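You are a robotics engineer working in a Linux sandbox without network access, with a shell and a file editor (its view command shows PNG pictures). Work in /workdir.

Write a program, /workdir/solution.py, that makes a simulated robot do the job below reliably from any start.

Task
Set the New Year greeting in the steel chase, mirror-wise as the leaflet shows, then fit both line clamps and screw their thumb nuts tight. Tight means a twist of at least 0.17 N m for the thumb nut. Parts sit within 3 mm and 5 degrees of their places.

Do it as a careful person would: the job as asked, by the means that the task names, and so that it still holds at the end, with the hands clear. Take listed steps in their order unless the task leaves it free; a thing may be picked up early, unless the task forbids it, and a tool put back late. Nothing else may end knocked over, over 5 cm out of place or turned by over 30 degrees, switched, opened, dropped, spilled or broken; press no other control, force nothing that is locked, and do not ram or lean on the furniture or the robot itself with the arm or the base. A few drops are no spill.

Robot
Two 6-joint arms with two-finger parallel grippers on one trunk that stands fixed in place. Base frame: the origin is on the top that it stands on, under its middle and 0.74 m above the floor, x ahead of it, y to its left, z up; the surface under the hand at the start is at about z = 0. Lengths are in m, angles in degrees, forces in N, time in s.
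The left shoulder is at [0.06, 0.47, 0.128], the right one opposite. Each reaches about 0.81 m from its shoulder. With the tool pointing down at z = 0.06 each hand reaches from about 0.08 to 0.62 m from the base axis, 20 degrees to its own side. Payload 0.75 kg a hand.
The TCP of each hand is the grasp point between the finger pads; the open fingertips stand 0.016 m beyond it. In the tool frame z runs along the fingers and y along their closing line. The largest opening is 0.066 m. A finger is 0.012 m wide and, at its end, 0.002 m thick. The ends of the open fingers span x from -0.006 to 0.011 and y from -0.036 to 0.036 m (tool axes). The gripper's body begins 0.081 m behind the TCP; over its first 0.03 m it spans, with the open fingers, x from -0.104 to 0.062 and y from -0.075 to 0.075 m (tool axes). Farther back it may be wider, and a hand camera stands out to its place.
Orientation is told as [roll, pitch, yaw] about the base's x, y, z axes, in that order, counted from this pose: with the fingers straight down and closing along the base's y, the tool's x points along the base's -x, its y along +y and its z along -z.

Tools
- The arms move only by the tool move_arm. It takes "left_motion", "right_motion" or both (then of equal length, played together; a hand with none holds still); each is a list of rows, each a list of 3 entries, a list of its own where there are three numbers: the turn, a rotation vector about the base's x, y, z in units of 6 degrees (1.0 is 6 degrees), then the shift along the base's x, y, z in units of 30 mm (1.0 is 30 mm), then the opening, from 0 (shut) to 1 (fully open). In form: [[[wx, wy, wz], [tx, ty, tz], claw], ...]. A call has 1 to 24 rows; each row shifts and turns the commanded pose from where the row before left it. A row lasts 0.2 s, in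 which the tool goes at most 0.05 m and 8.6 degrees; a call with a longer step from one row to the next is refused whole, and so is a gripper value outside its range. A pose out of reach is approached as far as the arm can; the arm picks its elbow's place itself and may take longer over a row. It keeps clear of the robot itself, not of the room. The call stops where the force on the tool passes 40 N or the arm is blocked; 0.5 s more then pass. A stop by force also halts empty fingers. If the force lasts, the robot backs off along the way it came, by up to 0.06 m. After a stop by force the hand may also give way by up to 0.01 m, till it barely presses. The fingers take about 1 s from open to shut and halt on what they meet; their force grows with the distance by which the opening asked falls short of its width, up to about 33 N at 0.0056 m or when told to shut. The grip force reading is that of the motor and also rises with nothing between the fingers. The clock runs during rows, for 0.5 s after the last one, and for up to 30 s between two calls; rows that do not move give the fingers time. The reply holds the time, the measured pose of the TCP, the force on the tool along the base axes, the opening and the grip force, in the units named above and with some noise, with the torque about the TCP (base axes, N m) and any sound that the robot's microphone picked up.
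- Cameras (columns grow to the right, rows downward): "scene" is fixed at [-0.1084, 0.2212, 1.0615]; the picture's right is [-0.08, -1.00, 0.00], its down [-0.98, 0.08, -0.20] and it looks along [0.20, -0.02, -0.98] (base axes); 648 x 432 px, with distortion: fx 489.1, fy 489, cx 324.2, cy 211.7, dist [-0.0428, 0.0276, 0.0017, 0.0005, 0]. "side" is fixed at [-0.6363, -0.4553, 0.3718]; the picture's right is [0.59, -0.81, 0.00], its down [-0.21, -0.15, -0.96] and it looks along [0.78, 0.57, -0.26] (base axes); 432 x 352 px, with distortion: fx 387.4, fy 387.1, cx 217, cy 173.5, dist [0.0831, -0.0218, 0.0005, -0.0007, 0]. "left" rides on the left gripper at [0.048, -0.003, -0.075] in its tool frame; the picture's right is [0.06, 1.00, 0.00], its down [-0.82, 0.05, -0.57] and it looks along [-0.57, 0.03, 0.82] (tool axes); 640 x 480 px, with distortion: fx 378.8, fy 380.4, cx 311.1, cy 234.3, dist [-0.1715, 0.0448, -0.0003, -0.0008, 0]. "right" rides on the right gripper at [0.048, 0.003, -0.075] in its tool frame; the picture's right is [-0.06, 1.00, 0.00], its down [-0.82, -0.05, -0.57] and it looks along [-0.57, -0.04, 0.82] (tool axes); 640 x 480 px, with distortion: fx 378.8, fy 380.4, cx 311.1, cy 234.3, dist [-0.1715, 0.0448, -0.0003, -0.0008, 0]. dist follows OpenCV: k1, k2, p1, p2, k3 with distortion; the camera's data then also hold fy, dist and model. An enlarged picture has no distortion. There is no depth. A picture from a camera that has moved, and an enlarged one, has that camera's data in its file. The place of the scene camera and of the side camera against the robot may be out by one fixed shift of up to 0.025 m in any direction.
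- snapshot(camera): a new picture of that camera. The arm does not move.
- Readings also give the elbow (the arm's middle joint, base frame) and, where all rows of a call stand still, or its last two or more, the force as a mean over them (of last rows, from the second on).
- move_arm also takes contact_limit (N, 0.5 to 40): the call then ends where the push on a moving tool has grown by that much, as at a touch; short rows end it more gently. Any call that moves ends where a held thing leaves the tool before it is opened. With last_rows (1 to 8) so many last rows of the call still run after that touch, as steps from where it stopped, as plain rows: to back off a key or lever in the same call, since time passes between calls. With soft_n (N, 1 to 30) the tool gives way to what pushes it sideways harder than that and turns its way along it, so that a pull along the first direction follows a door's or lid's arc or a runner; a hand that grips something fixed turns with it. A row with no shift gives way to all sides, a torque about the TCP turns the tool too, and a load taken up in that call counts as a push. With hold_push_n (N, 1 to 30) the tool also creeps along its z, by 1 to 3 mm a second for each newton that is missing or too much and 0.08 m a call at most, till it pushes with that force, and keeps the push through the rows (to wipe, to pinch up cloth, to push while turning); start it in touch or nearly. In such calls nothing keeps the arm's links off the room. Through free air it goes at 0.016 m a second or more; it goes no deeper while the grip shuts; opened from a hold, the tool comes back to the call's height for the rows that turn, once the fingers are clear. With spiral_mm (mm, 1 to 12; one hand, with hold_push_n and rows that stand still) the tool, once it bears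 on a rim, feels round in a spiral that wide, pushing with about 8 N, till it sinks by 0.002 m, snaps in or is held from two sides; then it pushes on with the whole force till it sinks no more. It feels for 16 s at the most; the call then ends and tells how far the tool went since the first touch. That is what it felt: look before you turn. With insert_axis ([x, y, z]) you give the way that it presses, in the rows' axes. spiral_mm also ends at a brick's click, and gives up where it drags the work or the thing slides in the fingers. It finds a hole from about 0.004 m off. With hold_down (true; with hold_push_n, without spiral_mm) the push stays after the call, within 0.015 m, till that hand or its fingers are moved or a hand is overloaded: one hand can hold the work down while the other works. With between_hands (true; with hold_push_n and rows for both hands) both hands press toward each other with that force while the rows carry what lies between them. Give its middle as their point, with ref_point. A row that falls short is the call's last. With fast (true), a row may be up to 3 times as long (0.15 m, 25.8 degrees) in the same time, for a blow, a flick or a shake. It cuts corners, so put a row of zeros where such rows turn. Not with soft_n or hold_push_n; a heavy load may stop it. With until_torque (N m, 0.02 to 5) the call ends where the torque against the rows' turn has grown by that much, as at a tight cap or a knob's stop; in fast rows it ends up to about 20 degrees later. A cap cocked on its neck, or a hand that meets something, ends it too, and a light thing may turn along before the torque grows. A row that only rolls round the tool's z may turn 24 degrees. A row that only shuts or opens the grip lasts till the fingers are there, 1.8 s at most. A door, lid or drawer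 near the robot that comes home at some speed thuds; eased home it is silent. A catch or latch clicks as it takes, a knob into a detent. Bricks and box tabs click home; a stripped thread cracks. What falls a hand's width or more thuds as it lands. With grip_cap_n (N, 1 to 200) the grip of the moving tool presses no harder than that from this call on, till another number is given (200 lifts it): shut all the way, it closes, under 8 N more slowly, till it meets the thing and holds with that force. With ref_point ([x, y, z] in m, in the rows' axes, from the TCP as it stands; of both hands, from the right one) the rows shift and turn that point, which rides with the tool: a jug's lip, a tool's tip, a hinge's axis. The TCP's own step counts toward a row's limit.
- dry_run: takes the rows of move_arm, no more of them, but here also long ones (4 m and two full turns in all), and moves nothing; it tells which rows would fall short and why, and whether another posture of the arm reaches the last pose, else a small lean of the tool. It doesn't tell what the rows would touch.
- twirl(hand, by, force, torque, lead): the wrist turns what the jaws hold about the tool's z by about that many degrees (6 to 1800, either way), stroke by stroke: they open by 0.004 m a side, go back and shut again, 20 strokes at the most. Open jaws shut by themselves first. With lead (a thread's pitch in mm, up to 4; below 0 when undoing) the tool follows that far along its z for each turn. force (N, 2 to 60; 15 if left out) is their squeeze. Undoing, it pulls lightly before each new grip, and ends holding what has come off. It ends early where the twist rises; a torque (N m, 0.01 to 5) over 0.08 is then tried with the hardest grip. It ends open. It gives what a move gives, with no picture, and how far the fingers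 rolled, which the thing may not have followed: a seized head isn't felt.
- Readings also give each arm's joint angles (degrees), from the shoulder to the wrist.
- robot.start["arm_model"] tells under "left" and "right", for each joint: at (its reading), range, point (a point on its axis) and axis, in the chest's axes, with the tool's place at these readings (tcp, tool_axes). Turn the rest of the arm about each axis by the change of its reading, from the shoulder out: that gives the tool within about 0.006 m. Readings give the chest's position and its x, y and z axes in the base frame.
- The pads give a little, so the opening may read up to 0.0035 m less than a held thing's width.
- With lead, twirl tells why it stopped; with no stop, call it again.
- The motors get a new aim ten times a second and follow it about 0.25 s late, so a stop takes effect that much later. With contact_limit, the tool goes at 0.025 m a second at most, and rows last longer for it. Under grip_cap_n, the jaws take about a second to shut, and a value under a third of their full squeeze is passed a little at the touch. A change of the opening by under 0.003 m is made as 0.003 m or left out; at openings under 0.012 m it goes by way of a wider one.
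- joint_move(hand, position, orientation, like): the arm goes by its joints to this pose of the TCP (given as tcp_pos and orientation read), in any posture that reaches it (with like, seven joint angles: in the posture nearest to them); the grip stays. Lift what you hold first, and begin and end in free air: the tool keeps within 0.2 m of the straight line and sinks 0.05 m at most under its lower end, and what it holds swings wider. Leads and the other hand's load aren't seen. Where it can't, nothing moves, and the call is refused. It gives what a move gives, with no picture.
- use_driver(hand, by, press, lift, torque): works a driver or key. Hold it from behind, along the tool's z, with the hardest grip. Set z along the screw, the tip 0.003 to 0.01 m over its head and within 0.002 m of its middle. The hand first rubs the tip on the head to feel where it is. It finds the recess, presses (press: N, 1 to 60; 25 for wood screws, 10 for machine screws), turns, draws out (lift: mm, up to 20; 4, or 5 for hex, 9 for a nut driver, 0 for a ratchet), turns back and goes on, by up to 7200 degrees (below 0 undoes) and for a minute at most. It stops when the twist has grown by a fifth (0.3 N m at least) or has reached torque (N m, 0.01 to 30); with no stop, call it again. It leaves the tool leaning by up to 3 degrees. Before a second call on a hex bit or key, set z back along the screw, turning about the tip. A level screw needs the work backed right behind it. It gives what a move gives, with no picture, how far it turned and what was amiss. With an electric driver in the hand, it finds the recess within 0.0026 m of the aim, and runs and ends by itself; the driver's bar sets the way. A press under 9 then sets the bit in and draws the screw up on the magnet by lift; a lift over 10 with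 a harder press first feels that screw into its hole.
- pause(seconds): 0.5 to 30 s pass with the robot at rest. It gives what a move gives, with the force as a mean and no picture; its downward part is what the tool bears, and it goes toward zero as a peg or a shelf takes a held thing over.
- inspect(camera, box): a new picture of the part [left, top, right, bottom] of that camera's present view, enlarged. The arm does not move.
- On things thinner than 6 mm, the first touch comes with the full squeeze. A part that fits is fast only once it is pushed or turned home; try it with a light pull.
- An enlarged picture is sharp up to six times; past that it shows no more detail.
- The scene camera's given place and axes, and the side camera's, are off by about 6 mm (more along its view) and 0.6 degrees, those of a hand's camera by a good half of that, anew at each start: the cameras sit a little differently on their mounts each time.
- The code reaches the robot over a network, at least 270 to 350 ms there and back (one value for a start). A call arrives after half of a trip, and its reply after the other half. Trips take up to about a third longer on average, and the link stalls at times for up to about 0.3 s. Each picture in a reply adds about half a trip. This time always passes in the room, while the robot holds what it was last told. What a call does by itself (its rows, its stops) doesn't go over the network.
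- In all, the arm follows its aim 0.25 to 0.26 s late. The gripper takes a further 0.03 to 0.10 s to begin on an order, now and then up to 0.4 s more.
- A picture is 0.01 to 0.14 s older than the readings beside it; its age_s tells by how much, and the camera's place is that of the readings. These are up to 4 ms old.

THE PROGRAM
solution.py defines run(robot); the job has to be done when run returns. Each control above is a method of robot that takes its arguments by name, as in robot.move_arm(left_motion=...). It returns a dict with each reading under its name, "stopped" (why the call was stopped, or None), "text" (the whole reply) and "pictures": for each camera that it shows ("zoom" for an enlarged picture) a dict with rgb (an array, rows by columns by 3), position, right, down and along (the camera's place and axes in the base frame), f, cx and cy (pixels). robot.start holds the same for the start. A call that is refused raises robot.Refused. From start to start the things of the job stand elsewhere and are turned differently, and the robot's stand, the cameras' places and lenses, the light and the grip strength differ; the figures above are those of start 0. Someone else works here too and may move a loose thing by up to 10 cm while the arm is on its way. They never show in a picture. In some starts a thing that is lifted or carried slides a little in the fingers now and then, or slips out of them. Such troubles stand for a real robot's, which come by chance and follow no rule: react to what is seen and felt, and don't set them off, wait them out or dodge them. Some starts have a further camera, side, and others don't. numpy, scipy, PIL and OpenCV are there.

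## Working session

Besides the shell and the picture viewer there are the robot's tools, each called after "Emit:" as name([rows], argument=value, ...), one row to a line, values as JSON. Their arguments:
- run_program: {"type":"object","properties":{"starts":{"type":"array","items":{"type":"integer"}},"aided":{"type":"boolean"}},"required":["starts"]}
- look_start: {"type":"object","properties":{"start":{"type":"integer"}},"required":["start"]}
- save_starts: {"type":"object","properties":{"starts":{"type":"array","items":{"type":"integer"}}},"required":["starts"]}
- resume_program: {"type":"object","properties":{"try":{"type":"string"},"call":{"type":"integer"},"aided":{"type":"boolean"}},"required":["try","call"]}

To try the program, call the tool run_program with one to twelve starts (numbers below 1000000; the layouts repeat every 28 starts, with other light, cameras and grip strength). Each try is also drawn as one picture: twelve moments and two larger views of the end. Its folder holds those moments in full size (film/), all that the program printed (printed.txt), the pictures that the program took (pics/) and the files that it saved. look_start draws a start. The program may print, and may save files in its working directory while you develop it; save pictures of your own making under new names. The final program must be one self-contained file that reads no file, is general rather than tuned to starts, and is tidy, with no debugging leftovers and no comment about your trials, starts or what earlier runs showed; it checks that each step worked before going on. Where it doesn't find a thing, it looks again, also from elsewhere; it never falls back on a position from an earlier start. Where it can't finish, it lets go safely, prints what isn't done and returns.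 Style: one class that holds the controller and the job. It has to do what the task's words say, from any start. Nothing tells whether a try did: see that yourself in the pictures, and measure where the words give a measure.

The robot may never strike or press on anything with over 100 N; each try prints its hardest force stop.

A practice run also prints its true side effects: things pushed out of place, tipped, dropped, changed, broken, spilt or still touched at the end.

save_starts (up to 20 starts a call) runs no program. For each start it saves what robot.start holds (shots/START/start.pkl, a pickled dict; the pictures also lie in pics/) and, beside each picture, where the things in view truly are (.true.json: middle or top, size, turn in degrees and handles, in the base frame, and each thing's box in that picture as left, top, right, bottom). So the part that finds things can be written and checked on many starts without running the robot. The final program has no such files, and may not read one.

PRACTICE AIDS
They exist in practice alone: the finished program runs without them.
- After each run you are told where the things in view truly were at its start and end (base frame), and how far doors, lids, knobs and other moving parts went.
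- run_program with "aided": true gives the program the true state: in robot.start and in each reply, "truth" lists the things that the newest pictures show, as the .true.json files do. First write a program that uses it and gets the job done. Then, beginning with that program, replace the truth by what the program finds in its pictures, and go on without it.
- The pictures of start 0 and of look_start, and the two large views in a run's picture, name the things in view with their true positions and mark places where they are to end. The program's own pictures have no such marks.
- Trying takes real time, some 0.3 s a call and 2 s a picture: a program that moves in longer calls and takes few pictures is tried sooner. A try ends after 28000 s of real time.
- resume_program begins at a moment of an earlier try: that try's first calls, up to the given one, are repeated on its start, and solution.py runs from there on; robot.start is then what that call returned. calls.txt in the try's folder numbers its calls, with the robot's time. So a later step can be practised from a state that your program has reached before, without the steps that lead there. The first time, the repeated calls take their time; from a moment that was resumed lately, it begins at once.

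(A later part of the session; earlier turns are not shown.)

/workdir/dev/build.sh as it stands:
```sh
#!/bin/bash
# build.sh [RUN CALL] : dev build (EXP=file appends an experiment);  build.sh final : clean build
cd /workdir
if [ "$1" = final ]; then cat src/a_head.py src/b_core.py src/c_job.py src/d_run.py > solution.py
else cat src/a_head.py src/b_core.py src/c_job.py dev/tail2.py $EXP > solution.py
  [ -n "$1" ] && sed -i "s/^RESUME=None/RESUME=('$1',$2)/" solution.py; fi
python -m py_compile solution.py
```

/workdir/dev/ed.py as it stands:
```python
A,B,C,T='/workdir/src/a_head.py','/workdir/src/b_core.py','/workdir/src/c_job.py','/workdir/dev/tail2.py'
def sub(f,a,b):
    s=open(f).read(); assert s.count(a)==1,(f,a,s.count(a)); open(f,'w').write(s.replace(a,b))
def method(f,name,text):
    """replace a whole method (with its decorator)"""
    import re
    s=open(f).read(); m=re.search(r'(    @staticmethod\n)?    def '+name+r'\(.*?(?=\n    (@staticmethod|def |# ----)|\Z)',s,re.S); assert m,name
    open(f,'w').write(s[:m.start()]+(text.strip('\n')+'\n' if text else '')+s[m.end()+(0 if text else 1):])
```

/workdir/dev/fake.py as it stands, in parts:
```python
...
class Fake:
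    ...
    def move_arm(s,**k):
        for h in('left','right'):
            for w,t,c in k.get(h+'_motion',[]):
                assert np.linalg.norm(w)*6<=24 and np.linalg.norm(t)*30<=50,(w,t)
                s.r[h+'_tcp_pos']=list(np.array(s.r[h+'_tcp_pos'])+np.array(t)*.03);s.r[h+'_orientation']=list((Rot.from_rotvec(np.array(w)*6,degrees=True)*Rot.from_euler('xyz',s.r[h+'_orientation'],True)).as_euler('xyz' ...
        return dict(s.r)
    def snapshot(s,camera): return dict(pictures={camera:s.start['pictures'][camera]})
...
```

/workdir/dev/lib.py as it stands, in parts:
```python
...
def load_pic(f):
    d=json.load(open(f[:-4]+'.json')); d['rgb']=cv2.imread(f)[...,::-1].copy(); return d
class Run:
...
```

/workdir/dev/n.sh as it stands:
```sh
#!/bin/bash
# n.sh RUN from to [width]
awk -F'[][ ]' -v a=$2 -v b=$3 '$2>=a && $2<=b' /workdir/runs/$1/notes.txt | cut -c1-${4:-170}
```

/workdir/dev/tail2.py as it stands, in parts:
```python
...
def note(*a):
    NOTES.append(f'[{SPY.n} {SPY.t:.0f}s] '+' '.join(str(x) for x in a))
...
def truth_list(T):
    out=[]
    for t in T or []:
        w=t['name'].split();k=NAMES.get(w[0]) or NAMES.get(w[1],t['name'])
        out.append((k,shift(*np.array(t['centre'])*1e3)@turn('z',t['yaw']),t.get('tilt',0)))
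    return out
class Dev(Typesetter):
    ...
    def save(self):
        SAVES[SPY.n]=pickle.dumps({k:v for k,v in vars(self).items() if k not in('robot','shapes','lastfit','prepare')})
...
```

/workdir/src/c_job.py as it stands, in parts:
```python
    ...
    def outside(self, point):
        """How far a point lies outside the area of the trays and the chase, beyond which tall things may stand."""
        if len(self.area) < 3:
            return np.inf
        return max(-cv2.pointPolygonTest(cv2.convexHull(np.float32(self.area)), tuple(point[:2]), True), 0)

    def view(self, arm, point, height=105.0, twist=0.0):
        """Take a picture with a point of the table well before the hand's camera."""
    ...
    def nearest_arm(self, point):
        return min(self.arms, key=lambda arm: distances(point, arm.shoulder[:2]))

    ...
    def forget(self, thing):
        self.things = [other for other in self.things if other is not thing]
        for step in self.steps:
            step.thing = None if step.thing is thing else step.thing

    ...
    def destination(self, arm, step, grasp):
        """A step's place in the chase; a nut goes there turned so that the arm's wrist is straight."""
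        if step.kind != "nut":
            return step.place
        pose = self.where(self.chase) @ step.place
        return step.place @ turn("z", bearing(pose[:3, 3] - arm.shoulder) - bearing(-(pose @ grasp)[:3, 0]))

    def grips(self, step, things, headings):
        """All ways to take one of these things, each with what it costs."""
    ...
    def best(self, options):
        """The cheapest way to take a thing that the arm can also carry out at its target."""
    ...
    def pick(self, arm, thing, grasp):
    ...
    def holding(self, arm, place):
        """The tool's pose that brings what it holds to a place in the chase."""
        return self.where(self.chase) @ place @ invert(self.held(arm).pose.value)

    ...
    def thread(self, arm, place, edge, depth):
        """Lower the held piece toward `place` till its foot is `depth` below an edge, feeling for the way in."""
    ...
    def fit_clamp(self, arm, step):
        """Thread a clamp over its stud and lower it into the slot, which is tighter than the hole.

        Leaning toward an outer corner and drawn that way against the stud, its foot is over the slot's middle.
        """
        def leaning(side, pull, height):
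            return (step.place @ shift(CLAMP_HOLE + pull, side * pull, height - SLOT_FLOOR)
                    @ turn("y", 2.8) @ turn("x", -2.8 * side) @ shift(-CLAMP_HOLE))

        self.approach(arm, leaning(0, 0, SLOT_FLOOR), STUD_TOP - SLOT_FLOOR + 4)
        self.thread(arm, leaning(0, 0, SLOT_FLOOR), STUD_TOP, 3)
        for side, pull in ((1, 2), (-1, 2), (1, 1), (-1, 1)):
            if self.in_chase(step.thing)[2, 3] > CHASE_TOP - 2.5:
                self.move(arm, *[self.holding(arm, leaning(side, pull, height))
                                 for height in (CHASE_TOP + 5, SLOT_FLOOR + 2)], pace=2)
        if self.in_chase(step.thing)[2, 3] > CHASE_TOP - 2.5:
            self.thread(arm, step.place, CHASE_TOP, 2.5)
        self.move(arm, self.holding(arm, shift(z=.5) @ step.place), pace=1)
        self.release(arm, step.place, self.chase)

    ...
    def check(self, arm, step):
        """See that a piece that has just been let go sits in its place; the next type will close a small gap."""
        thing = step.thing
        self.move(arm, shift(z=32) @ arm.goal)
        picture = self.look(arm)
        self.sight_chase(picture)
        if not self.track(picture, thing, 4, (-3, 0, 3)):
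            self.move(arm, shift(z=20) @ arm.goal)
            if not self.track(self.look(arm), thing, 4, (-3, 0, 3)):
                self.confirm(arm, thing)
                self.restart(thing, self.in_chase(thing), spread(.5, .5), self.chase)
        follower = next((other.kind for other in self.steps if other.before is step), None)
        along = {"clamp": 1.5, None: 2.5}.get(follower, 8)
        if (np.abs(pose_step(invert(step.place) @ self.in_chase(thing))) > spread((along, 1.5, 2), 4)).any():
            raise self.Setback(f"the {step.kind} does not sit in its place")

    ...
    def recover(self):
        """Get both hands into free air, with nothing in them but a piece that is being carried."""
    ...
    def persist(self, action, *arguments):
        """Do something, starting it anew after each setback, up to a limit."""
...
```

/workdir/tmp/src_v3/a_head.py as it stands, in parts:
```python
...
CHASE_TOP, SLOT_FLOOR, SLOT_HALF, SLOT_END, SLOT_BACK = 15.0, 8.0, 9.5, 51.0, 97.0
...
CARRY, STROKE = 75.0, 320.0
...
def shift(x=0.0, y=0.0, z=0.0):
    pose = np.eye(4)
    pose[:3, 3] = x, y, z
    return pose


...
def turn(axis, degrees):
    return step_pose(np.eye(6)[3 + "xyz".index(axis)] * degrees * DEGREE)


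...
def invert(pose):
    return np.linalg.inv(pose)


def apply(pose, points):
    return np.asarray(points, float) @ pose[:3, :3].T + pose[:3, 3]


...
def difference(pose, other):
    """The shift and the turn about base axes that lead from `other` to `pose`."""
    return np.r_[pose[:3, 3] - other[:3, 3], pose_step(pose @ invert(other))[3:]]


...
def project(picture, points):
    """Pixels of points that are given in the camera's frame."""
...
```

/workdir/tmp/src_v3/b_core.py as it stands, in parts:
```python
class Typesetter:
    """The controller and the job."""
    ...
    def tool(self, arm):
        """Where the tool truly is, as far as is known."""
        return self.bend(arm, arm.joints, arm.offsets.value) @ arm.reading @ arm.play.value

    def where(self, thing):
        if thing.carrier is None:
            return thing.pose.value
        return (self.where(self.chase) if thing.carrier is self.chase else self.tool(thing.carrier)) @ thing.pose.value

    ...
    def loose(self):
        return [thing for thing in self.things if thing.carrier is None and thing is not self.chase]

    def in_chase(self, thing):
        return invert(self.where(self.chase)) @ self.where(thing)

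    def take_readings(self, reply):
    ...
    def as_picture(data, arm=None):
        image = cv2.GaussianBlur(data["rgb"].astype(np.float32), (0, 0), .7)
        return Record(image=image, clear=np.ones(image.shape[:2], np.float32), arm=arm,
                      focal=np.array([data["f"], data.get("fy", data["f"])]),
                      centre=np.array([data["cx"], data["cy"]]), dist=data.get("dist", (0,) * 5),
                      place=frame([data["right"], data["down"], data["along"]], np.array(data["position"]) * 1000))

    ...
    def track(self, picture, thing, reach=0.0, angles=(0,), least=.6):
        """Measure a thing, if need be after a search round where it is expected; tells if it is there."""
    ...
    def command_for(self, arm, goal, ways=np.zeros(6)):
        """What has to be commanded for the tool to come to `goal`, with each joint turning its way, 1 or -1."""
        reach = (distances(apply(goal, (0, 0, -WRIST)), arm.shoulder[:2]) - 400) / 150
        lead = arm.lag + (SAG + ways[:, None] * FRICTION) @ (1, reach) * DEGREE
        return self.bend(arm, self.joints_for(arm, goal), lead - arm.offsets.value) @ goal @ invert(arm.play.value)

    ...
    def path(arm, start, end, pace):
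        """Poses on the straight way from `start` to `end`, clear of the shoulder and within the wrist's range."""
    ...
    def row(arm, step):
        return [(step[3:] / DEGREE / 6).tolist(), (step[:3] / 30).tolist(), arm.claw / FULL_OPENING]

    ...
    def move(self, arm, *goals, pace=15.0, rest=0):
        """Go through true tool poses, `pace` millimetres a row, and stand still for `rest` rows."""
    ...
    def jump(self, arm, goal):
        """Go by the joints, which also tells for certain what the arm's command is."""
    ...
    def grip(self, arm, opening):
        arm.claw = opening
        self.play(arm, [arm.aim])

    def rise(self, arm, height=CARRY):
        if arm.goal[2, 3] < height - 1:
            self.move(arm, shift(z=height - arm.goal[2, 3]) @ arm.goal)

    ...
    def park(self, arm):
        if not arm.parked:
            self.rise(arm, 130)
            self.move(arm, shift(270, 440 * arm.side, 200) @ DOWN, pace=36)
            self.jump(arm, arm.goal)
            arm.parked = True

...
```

View /workdir/tmp/m.png

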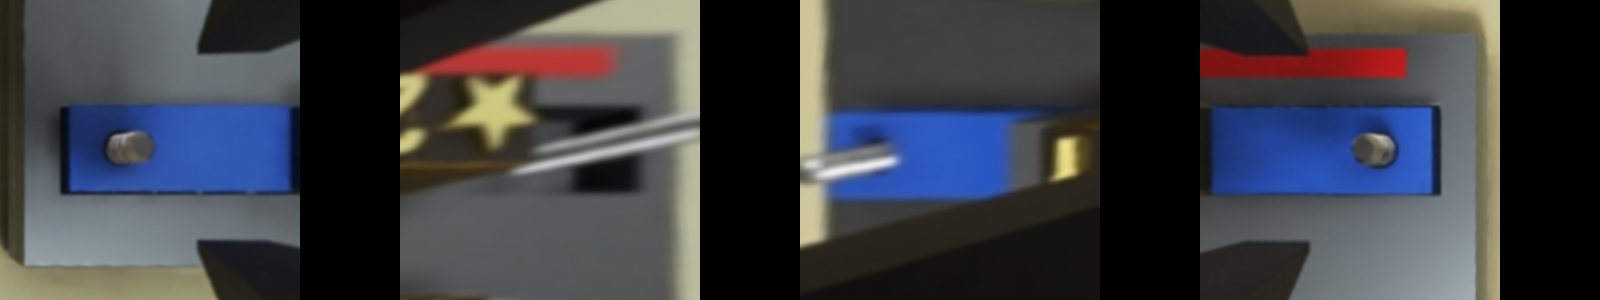

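```bash
cd /workdir && python - <<'E'
exec(open('dev/ed.py').read())
sub(C,'''@ turn("y", 2.8) @ turn("x", -2.8 * side) @''','''@ turn("y", 2.3) @ turn("x", -2.3 * side) @''')
sub(C,'''        for side, pull in ((1, 2), (-1, 2), (1, 1), (-1, 1)):
            if self.in_chase(step.thing)[2, 3] > CHASE_TOP - 2.5:
                self.move(arm, *[self.holding(arm, leaning(side, pull, height))
                                 for height in (CHASE_TOP + 5, SLOT_FLOOR + 2)], pace=2)
        if self.in_chase(step.thing)[2, 3] > CHASE_TOP - 2.5:
            self.thread(arm, step.place, CHASE_TOP, 2.5)
''','''        for side in (1, -1):
            if self.in_chase(step.thing)[2, 3] > CHASE_TOP - 1.8:
                self.move(arm, *[self.holding(arm, leaning(side, 2, height))
                                 for height in (CHASE_TOP + 5, SLOT_FLOOR + 2)], pace=2)
        if self.in_chase(step.thing)[2, 3] > CHASE_TOP - 1.8:
            self.thread(arm, step.place, CHASE_TOP, 1.8)
''')
sub(C,'''        if not self.track(picture, thing, 4, (-3, 0, 3)):
            self.move(arm, shift(z=20) @ arm.goal)''','''        if not (self.track(picture, thing) or self.track(picture, thing, 4, (-3, 0, 3))):
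            self.move(arm, shift(z=20) @ arm.goal)''')
E
cat > dev/exp13.py <<'E'
# drop harness: lets pieces fall on their way, then takes pictures of them
def drops(self):
    self.persist(self.prepare)
    rng=np.random.default_rng(int(abs(self.where(self.chase)[0,3])*100))
    order=[0,6,13,15]+list(rng.permutation([1,2,3,5,7,8,9,10,11,12])[:6])
    for i in rng.permutation(order):
        step=self.steps[i]
        try:
            things=[t for t in self.loose() if t.kind==step.kind and t.on_felt]
            O=list(self.grips(step,things,(0,180)))
            for o in O: o.target=self.where(self.chase)@self.destination(o.arm,step,o.grasp)
            o=self.best(O)
            if not o: continue
            arm=o.arm;self.pick(arm,o.thing,o.grasp);self.rise(arm)
            goal=self.holding(arm,step.place);goal=shift(z=CARRY-goal[2,3])@goal
            P=self.path(arm,arm.aim,self.command_for(arm,goal),28)
            rows=[self.row(arm,difference(b,a)) for a,b in zip(P,P[1:])][:24]
            k=int(rng.uniform(.1,1)*len(rows))
            for r in rows[k:]: r[2]=.5
            self.forget(o.thing);arm.claw=33
            r=self.robot.move_arm(**{arm.name+'_motion':rows});self.take_readings(r)
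            arm.goal=self.tool(arm);arm.aim=P[len(rows)];self.grip(arm,40);self.jump(arm,arm.goal)
            note('DROP',step.kind,k,len(rows))
        except (self.Setback,self.robot.Refused): self.recover()
    for arm in self.arms: self.park(arm)
    self.robot.snapshot(camera='scene');T=list(SPY.truth)
    S=truth_list(self.robot.start['truth'])
    for k,p,t in truth_list(T):
        if k=='chase' or min(np.linalg.norm((p-q)[:3,3]) for kk,q,_ in S if kk==k)<3 if any(kk==k for kk,_,_ in S) else False: continue
        note('FELL',k,p[:3,3],t,'in chase',apply(invert(self.where(self.chase)),p[:3,3]),'out',round(self.outside(p[:3,3])))
        if p[2,3]<0: continue
        arm=self.nearest_arm(p[:3,3])
        for off,h,tw in((rng.uniform(-50,50,2),105,0),((0,0),75,0),((0,0),75,80)):
            try: self.view(arm,p[:2,3]+off,h,tw);note('VIEW',k,*p[:3,3].round(1),t,*(p[:2,3]+off).round(),h)
            except self.Setback: pass
    self.save()
Dev.run=drops
E
EXP=dev/exp13.py dev/build.sh
```

```text
(no output)
```

Emit:
run_program(starts=[0,1,4,6,20,54], aided=true)

```text
start 0: the program ran to its end; ended at 425 s after 307 calls; force stops 0; side effects: none; picture: runs/026_start0/film.png
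truly, at the start (base frame, m): steel type chase middle [0.193, 0.018, 0.015], turned -102.0 degrees; blank spacer middle [0.129, -0.194, 0.017], turned -100.0 degrees; letter h type middle [0.18, 0.332, 0.019], turned -84.0 degrees; letter a type middle [0.086, 0.27, 0.019], turned -84.0 degrees; letter p type middle [0.08, -0.186, 0.019], turned -100.0 degrees; letter p type middle [0.031, 0.317, 0.019], turned -84.0 degrees; letter y type middle [0.141, 0.223, 0.019], turned -84.0 degrees; blank spacer middle [0.042, 0.213, 0.017], turned -84.0 degrees; line clamp middle [0.188, 0.258, 0.013], turned -84.0 degrees; star type middle [0.071, -0.237, 0.019], turned -100.0 degrees; figure two type middle [0.12, -0.246, 0.019], turned -100.0 degrees; figure nought type middle [0.013, -0.28, 0.019], turned -100.0 degrees; figure two type middle [0.036, 0.265, 0.019], turned -84.0 degrees; figure seven type middle [0.031, -0.177, 0.019], turned -100.0 degrees; star type middle [0.081, 0.322, 0.019], turned -84.0 degrees; line clamp middle [0.174, -0.23, 0.013], turned -100.0 degrees
truly, at the end (base frame, m): steel type chase middle [0.193, 0.018, 0.015], turned -102.0 degrees; blank spacer middle [0.129, -0.194, 0.017], turned -100.0 degrees; letter h type middle [0.291, -0.025, 0.009], turned -133.0 degrees; letter a type middle [0.086, 0.27, 0.019], turned -84.0 degrees; letter p type middle [0.08, -0.186, 0.019], turned -100.0 degrees; letter p type middle [0.031, 0.317, 0.019], turned -84.0 degrees; letter y type middle [0.202, 0.059, 0.024], turned -16.0 degrees; blank spacer middle [0.177, 0.142, 0.005], turned -82.0 degrees; line clamp middle [0.206, 0.117, 0.022], turned 36.0 degrees; star type middle [0.165, -0.142, 0.011], turned 34.0 degrees; figure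 two type middle [0.12, -0.246, 0.019], turned -100.0 degrees; figure nought type middle [0.013, -0.28, 0.019], turned -100.0 degrees; figure two type middle [0.032, 0.261, 0.019], turned -80.0 degrees; figure seven type middle [0.035, 0.053, 0.007], turned -143.0 degrees; star type middle [0.061, 0.076, 0.009], turned 178.0 degrees; line clamp middle [0.174, -0.23, 0.013], turned -100.0 degrees
worst [336. 138. 180.]
cpu 28 setbacks ['148:the 2 slipped out']

start 1: the program ran to its end; ended at 452 s after 327 calls; force stops 0; side effects: none; picture: runs/026_start1/film.png
truly, at the start (base frame, m): steel type chase middle [0.221, -0.006, 0.015], turned -119.0 degrees; blank spacer middle [0.211, -0.186, 0.017], turned -86.0 degrees; letter h type middle [0.177, 0.324, 0.019], turned -66.0 degrees; letter a type middle [0.107, 0.235, 0.019], turned -66.0 degrees; letter p type middle [0.161, -0.19, 0.019], turned -86.0 degrees; letter p type middle [0.04, 0.262, 0.019], turned -66.0 degrees; letter y type middle [0.174, 0.208, 0.019], turned -66.0 degrees; blank spacer middle [0.083, 0.167, 0.017], turned -66.0 degrees; line clamp middle [0.207, 0.256, 0.013], turned -66.0 degrees; star type middle [0.165, -0.242, 0.019], turned -86.0 degrees; figure two type middle [0.215, -0.238, 0.019], turned -86.0 degrees; figure nought type middle [0.119, -0.297, 0.019], turned -86.0 degrees; figure two type middle [0.061, 0.215, 0.019], turned -66.0 degrees; figure seven type middle [0.111, -0.193, 0.019], turned -86.0 degrees; star type middle [0.085, 0.283, 0.019], turned -66.0 degrees; line clamp middle [0.263, -0.21, 0.013], turned -86.0 degrees
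truly, at the end (base frame, m): steel type chase middle [0.221, -0.006, 0.015], turned -119.0 degrees; blank spacer middle [0.21, -0.202, 0.012], turned -87.0 degrees; letter h type middle [0.177, 0.324, 0.019], turned -66.0 degrees; letter a type middle [0.191, 0.074, 0.009], turned 60.0 degrees; letter p type middle [0.161, -0.19, 0.019], turned -86.0 degrees; letter p type middle [0.04, 0.262, 0.019], turned -66.0 degrees; letter y type middle [0.233, 0.073, 0.028], turned -102.0 degrees; blank spacer middle [0.18, 0.042, 0.01], turned -4.0 degrees; line clamp middle [0.236, 0.139, 0.006], turned -16.0 degrees; star type middle [0.165, -0.242, 0.019], turned -86.0 degrees; figure two type middle [0.216, -0.176, 0.014], turned 71.0 degrees; figure nought type middle [0.136, -0.23, 0.019], turned -50.0 degrees; figure two type middle [0.143, -0.021, 0.007], turned -64.0 degrees; figure seven type middle [0.111, -0.193, 0.019], turned -86.0 degrees; star type middle [0.108, 0.098, 0.009], turned -91.0 degrees; line clamp middle [0.263, -0.21, 0.013], turned -86.0 degrees
worst [371.4 179.   90. ]
cpu 34 setbacks ['188:the space is not where it was']

start 4: the program ran to its end; ended at 427 s after 311 calls; force stops 0; side effects: none; picture: runs/026_start4/film.png
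truly, at the start (base frame, m): steel type chase middle [0.237, 0.043, 0.015], turned -56.0 degrees; blank spacer middle [0.253, -0.158, 0.017], turned -65.0 degrees; letter h type middle [0.297, 0.351, 0.019], turned -78.0 degrees; letter a type middle [0.21, 0.279, 0.019], turned -78.0 degrees; letter p type middle [0.208, -0.179, 0.019], turned -65.0 degrees; letter p type middle [0.151, 0.319, 0.019], turned -78.0 degrees; letter y type middle [0.27, 0.239, 0.019], turned -78.0 degrees; blank spacer middle [0.173, 0.217, 0.017], turned -78.0 degrees; line clamp middle [0.313, 0.278, 0.013], turned -78.0 degrees; star type middle [0.23, -0.226, 0.019], turned -65.0 degrees; figure two type middle [0.275, -0.205, 0.019], turned -65.0 degrees; figure nought type middle [0.207, -0.294, 0.019], turned -65.0 degrees; figure two type middle [0.162, 0.268, 0.019], turned -78.0 degrees; figure seven type middle [0.163, -0.2, 0.019], turned -65.0 degrees; star type middle [0.199, 0.33, 0.019], turned -78.0 degrees; line clamp middle [0.31, -0.161, 0.013], turned -65.0 degrees
truly, at the end (base frame, m): steel type chase middle [0.237, 0.043, 0.015], turned -56.0 degrees; blank spacer middle [0.17, -0.133, 0.01], turned 39.0 degrees; letter h type middle [0.281, 0.184, 0.012], turned -163.0 degrees; letter a type middle [0.234, 0.173, 0.009], turned -44.0 degrees; letter p type middle [0.208, -0.179, 0.019], turned -65.0 degrees; letter p type middle [0.151, 0.319, 0.019], turned -78.0 degrees; letter y type middle [0.27, 0.239, 0.019], turned -78.0 degrees; blank spacer middle [0.173, 0.217, 0.017], turned -78.0 degrees; line clamp middle [0.299, 0.251, 0.013], turned -105.0 degrees; star type middle [0.23, -0.226, 0.019], turned -65.0 degrees; figure two type middle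 [0.261, -0.178, 0.016], turned -39.0 degrees; figure nought type middle [0.207, -0.294, 0.019], turned -65.0 degrees; figure two type middle [0.182, 0.176, 0.012], turned -73.0 degrees; figure seven type middle [0.155, -0.118, 0.009], turned -142.0 degrees; star type middle [0.199, 0.33, 0.019], turned -78.0 degrees; line clamp middle [0.31, -0.162, 0.013], turned -65.0 degrees
worst [320.6 131.   90. ]
cpu 36 setbacks ['83:the star has been moved', '193:the fingers do not get into place']

start 6: the program ran to its end; ended at 458 s after 314 calls; force stops 1, the hardest at 47 N; side effects: none; picture: runs/026_start6/film.png
truly, at the start (base frame, m): steel type chase middle [0.189, 0.041, 0.015], turned -99.0 degrees; blank spacer middle [0.072, -0.143, 0.017], turned -92.0 degrees; letter h type middle [0.215, 0.316, 0.019], turned -89.0 degrees; letter a type middle [0.116, 0.263, 0.019], turned -89.0 degrees; letter p type middle [0.022, -0.142, 0.019], turned -92.0 degrees; letter p type middle [0.065, 0.314, 0.019], turned -89.0 degrees; letter y type middle [0.167, 0.212, 0.019], turned -89.0 degrees; blank spacer middle [0.067, 0.21, 0.017], turned -89.0 degrees; line clamp middle [0.217, 0.242, 0.013], turned -89.0 degrees; star type middle [0.021, -0.194, 0.019], turned -92.0 degrees; figure two type middle [0.071, -0.195, 0.019], turned -92.0 degrees; figure nought type middle [-0.031, -0.244, 0.019], turned -92.0 degrees; figure two type middle [0.066, 0.262, 0.019], turned -89.0 degrees; figure seven type middle [-0.028, -0.14, 0.019], turned -92.0 degrees; star type middle [0.115, 0.315, 0.019], turned -89.0 degrees; line clamp middle [0.121, -0.172, 0.013], turned -92.0 degrees
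truly, at the end (base frame, m): steel type chase middle [0.189, 0.041, 0.015], turned -99.0 degrees; blank spacer middle [0.085, -0.135, 0.017], turned -77.0 degrees; letter h type middle [0.215, 0.316, 0.019], turned -89.0 degrees; letter a type middle [0.116, 0.263, 0.019], turned -89.0 degrees; letter p type middle [0.0, -0.162, 0.019], turned -91.0 degrees; letter p type middle [0.065, 0.314, 0.019], turned -89.0 degrees; letter y type middle [0.167, 0.212, 0.019], turned -89.0 degrees; blank spacer middle [0.17, 0.127, 0.026], turned 37.0 degrees; line clamp middle [0.204, 0.215, 0.016], turned -8.0 degrees; star type middle [0.1, -0.067, 0.009], turned 60.0 degrees; figure two type middle [0.071, -0.195, 0.019], turned -92.0 degrees; figure nought type middle [-0.031, -0.244, 0.019], turned -92.0 degrees; figure two type middle [0.098, 0.201, 0.019], turned -93.0 degrees; figure seven type middle [0.15, 0.041, 0.028], turned -97.0 degrees; star type middle [0.147, 0.196, 0.019], turned -93.0 degrees; line clamp middle [0.121, -0.172, 0.013], turned -92.0 degrees
worst [345. 159.  90.]
cpu 34 setbacks ['75:the P is not where it was', '171:stopped in row 2 (left hand): the force on the too']

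start 20: the program ran to its end; ended at 422 s after 322 calls; force stops 0; side effects: none; picture: runs/026_start20/film.png
truly, at the start (base frame, m): steel type chase middle [0.27, 0.054, 0.015], turned -88.0 degrees; blank spacer middle [0.172, -0.105, 0.017], turned -91.0 degrees; letter h type middle [0.324, 0.351, 0.019], turned -94.0 degrees; letter a type middle [0.22, 0.306, 0.019], turned -94.0 degrees; letter p type middle [0.122, -0.104, 0.019], turned -91.0 degrees; letter p type middle [0.174, 0.361, 0.019], turned -94.0 degrees; letter y type middle [0.267, 0.251, 0.019], turned -94.0 degrees; blank spacer middle [0.167, 0.258, 0.017], turned -94.0 degrees; line clamp middle [0.318, 0.276, 0.013], turned -94.0 degrees; star type middle [0.121, -0.156, 0.019], turned -91.0 degrees; figure two type middle [0.171, -0.157, 0.019], turned -91.0 degrees; figure nought type middle [0.07, -0.206, 0.019], turned -91.0 degrees; figure two type middle [0.17, 0.309, 0.019], turned -94.0 degrees; figure seven type middle [0.073, -0.103, 0.019], turned -91.0 degrees; star type middle [0.224, 0.358, 0.019], turned -94.0 degrees; line clamp middle [0.222, -0.134, 0.013], turned -91.0 degrees
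truly, at the end (base frame, m): steel type chase middle [0.27, 0.054, 0.015], turned -88.0 degrees; blank spacer middle [0.264, 0.028, 0.026], turned 86.0 degrees; letter h type middle [0.324, 0.33, 0.019], turned -105.0 degrees; letter a type middle [0.152, 0.193, 0.009], turned -121.0 degrees; letter p type middle [0.122, -0.104, 0.019], turned -91.0 degrees; letter p type middle [0.214, 0.268, 0.019], turned -92.0 degrees; letter y type middle [0.275, 0.207, 0.014], turned -94.0 degrees; blank spacer middle [0.263, 0.179, 0.009], turned 102.0 degrees; line clamp middle [0.292, 0.171, 0.009], turned -170.0 degrees; star type middle [0.121, -0.156, 0.019], turned -91.0 degrees; figure two type middle [0.171, -0.157, 0.019], turned -91.0 degrees; figure nought type middle [0.07, -0.206, 0.019], turned -91.0 degrees; figure two type middle [0.195, 0.237, 0.019], turned -92.0 degrees; figure seven type middle [0.073, -0.103, 0.019], turned -91.0 degrees; star type middle [0.243, 0.152, 0.028], turned -85.0 degrees; line clamp middle [0.222, -0.134, 0.013], turned -91.0 degrees
worst [310.2 174.  180. ]
cpu 36 setbacks []

start 54: the program ran to its end; ended at 499 s after 355 calls; force stops 0; side effects: none; picture: runs/026_start54/film.png
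truly, at the start (base frame, m): steel type chase middle [0.367, 0.065, 0.015], turned 95.0 degrees; blank spacer middle [0.312, 0.313, 0.017], turned 75.0 degrees; letter h type middle [0.389, -0.266, 0.019], turned 112.0 degrees; letter a type middle [0.463, -0.181, 0.019], turned 112.0 degrees; letter p type middle [0.36, 0.3, 0.019], turned 75.0 degrees; letter p type middle [0.528, -0.21, 0.019], turned 112.0 degrees; letter y type middle [0.397, -0.151, 0.019], turned 112.0 degrees; blank spacer middle [0.49, -0.114, 0.017], turned 112.0 degrees; line clamp middle [0.361, -0.196, 0.013], turned 112.0 degrees; star type middle [0.374, 0.35, 0.019], turned 75.0 degrees; figure two type middle [0.325, 0.363, 0.019], turned 75.0 degrees; figure nought type middle [0.435, 0.388, 0.019], turned 75.0 degrees; figure two type middle [0.509, -0.162, 0.019], turned 112.0 degrees; figure seven type middle [0.409, 0.287, 0.019], turned 75.0 degrees; star type middle [0.482, -0.229, 0.019], turned 112.0 degrees; line clamp middle [0.271, 0.352, 0.013], turned 75.0 degrees
truly, at the end (base frame, m): steel type chase middle [0.367, 0.065, 0.015], turned 95.0 degrees; blank spacer middle [0.321, 0.3, 0.012], turned 102.0 degrees; letter h type middle [0.346, 0.071, 0.02], turned 4.0 degrees; letter a type middle [0.407, -0.202, 0.019], turned 111.0 degrees; letter p type middle [0.36, 0.3, 0.019], turned 75.0 degrees; letter p type middle [0.528, -0.21, 0.019], turned 112.0 degrees; letter y type middle [0.519, 0.005, 0.008], turned 74.0 degrees; blank spacer middle [0.478, -0.098, 0.017], turned 108.0 degrees; line clamp middle [0.353, -0.092, 0.006], turned 174.0 degrees; star type middle [0.382, 0.226, 0.009], turned 56.0 degrees; figure two type middle [0.369, 0.256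, 0.014], turned 75.0 degrees; figure nought type middle [0.418, 0.272, 0.014], turned -111.0 degrees; figure two type middle [0.509, -0.162, 0.019], turned 112.0 degrees; figure seven type middle [0.409, 0.291, 0.019], turned 87.0 degrees; star type middle [0.482, -0.229, 0.019], turned 112.0 degrees; line clamp middle [0.271, 0.352, 0.013], turned 75.0 degrees
worst [286.8 154.   90. ]
cpu 44 setbacks ['162:the A is not where it was']
```

```bash
cd /workdir && for s in 0 1 4 6 20 54; do grep FELL runs/026_start$s/notes.txt | sed 's/.*FELL//; s/in chase.*out/o/' | tr -s ' ' | tr '\n' ';'; echo; done; dev/n.sh 026_start0 140 150 | tail -8; python - <<'E'
import sys,re;sys.path.insert(0,'dev')
from lib import *
import pickle
V=[]
for s in (0,1,4,6,20,54):
    R=Run(f'026_start{s}')
    for m in re.finditer(r'\[(\d+) \d+s\] VIEW (\S+) (\S+) (\S+) (\S+) (\S+) (\S+) (\S+) (\d+)',open(R.d+'/notes.txt').read()):
        c=int(m[1]);cam=[f for f in R.fits if f['call']==c and f['kind']=='camera'][0]
        V.append(dict(s=s,call=c,file=R.files[c],kind=m[2],p=np.array(m.group(3,4,5),float),tilt=float(m[6]),centre=np.array(m.group(7,8),float),h=int(m[9]),cam=cam))
pickle.dump(V,open('tmp/views.pkl','wb'))
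ims=[];seen=set()
for v in V:
    key=(v['s'],tuple(v['p']))
    if v['h']==75 and v['tilt']>5 and key not in seen:
        seen.add(key);p=Typesetter.as_picture(load_pic(v['file']));im=cv2.imread(v['file'])
        px=project(p,apply(invert(v['cam']['tool']@v['cam']['seat']),[v['p']]))[0]
        o=np.clip(px-(70,70),0,(500,340)).astype(int);im=im[o[1]:o[1]+140,o[0]:o[0]+140].copy()
        cv2.putText(im,f"{v['s']} {v['kind']} {v['tilt']:.0f}",(2,12),0,.45,(255,0,255),1);ims.append(im)
print(len(ims))
while len(ims)%10: ims.append(ims[0]*0)
cv2.imwrite('tmp/m.png',np.vstack([np.hstack(ims[i:i+10]) for i in range(0,len(ims),10)]))
E
```

```text
 H [291. -25. 9.] 90 o 52; Y [202. 59. 24.] 90 o 0; space [177. 142. 5.] 90 o 0; clamp [206. 117. 22.] 180 o 0; star [ 165. -142. 11.] 90 o 0; 2 [ 32. 261. 19.] 0 o 0; 7 [35. 53. 7.] 90 o 0; star [61. 76. 9.] 90 o 0;
 space [ 210. -202. 12.] 90 o 0; A [191. 74. 9.] 90 o 0; Y [233. 73. 28.] 0 o 0; space [180. 42. 10.] 90 o 0; clamp [236. 139. 6.] 0 o 0; 2 [ 216. -176. 14.] 90 o 0; 0 [ 136. -230. 19.] 0 o 0; 2 [143. -21. 7.] 90 o 0; star [108. 98. 9.] 90 o 0;
 space [ 170. -133. 10.] 0 o 0; H [281. 184. 12.] 0 o 0; A [234. 173. 9.] 90 o 0; clamp [299. 251. 13.] 0 o 0; 2 [ 261. -178. 16.] 90 o 0; 2 [182. 176. 12.] 0 o 0; 7 [ 155. -118. 9.] 90 o 0;
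 space [ 85. -135. 17.] 0 o 0; P [ 0. -162. 19.] 0 o 0; space [170. 127. 26.] 0 o 0; clamp [204. 215. 16.] 90 o 0; star [100. -67. 9.] 90 o 0; 2 [ 98. 201. 19.] 0 o 0; 7 [150. 41. 28.] 0 o 0; star [147. 196. 19.] 0 o 0;
 space [264. 28. 26.] 180 o 0; H [324. 330. 19.] 0 o 0; A [152. 193. 9.] 90 o 0; P [214. 268. 19.] 0 o 0; Y [275. 207. 14.] 63 o 0; space [263. 179. 9.] 90 o 0; clamp [292. 171. 9.] 90 o 0; 2 [195. 237. 19.] 0 o 0; star [243. 152. 28.] 0 o 0;
 space [321. 300. 12.] 90 o 0; H [346. 71. 20.] 90 o 0; A [ 407. -202. 19.] 0 o 0; Y [519. 5. 8.] 90 o 27; space [478. -98. 17.] 0 o 0; clamp [353. -92. 6.] 0 o 0; star [382. 226. 9.] 90 o 0; 2 [369. 256. 14.] 58 o 0; 0 [418. 272. 14.] 90 o 0; 7 [409. 291. 19.] 0 o 0;
[142 215s]    track 2  OK sh 0.97 vis 1.00 like 0.96 surp 0.4 [ 0.5  0.  -1.1  0.   0.  -0.1]
[144 217s]    track 2  OK sh 0.91 vis 1.00 like 0.90 surp 1.0 [ 0.4 -0.1 -1.1  0.  -0.  -0. ]
[145 219s]   arrive [-0.4 -0.3 -0.4] calls 1
[146 219s]    track 2  OK sh 0.88 vis 1.00 like 0.93 surp 0.7 [ 0.   0.2 -0.2 -0.   0.  -0.1]
[147 221s]   picked [0.6 0.  0. ] op 16.8 N 33.1
[148 223s] STOP stopped in row 3 (left hand): the held thing left the tool; the commanded pose is now the 
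[148 223s] SETBACK the 2 slipped out
[150 224s]  plan left star cost 1.5 head -0 tilt 0 [ 81.5 320.5]
29
```

View /workdir/tmp/m.png

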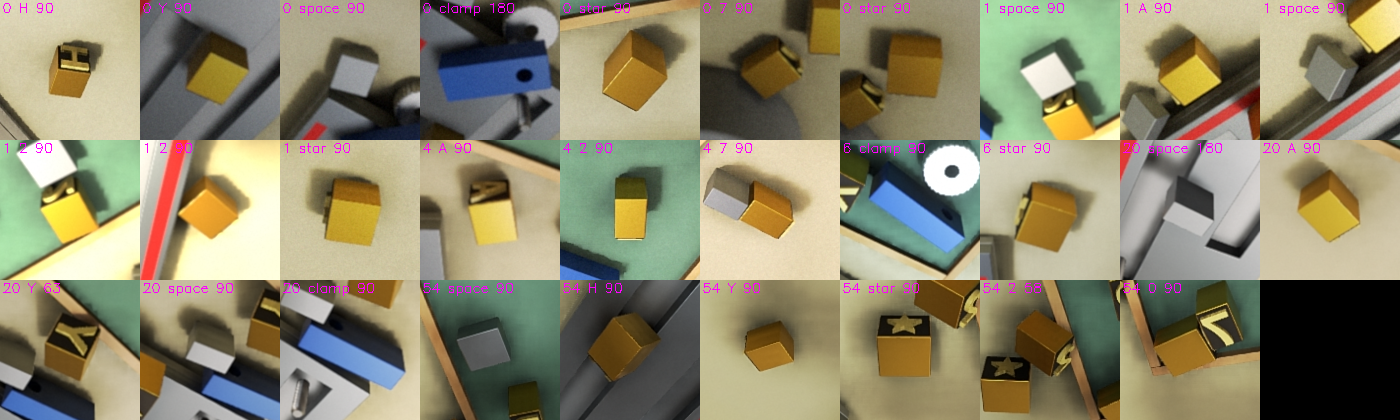

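```bash
cd /workdir && python - <<'E'
import pickle,numpy as np,cv2,glob
s=pickle.load(open('shots/0/start.pkl','rb'))
print(np.array(s['arm_model']['left']['range']).tolist())
import sys;sys.path.insert(0,'dev')
from lib import *
ims=[]
for n in (0,1,2,3,4,5,6,7,8,9,10,11):
    s=pickle.load(open(f'shots/{n}/start.pkl','rb'))
    if 'side' not in s['pictures']: continue
    p=Typesetter.as_picture(s['pictures']['side'])
    for a in('left','right'):
        t=np.array(s[a+'_tcp_pos'])*1e3+(0,0,70);q=apply(invert(p.place),[t]);px=project(p,q)[0]
        if 45<px[0]<p.image.shape[1]-45 and 45<px[1]<p.image.shape[0]-45: ims.append((q[0,2],n,a,px.astype(int),s['pictures']['side']['rgb']))
ims.sort(key=lambda x:x[0]);print([(round(d),n,a) for d,n,a,_,_ in ims[:4]])
out=[]
for d,n,a,px,im in ims[:4]:
    o=np.clip(px-60,0,np.array(im.shape[1::-1])-120);out.append(cv2.resize(im[o[1]:o[1]+120,o[0]:o[0]+120,::-1],None,fx=3,fy=3,interpolation=cv2.INTER_CUBIC))
cv2.imwrite('tmp/m.png',np.hstack(out))
E
```

```text
[[-175.0, 175.0], [-104.0, 70.0], [0.0, 0.0], [2.0, 178.0], [-175.0, 175.0], [-105.0, 126.0], [-175.0, 175.0]]
[(444, 10, 'right'), (488, 9, 'left'), (729, 7, 'right'), (1008, 0, 'right')]
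```

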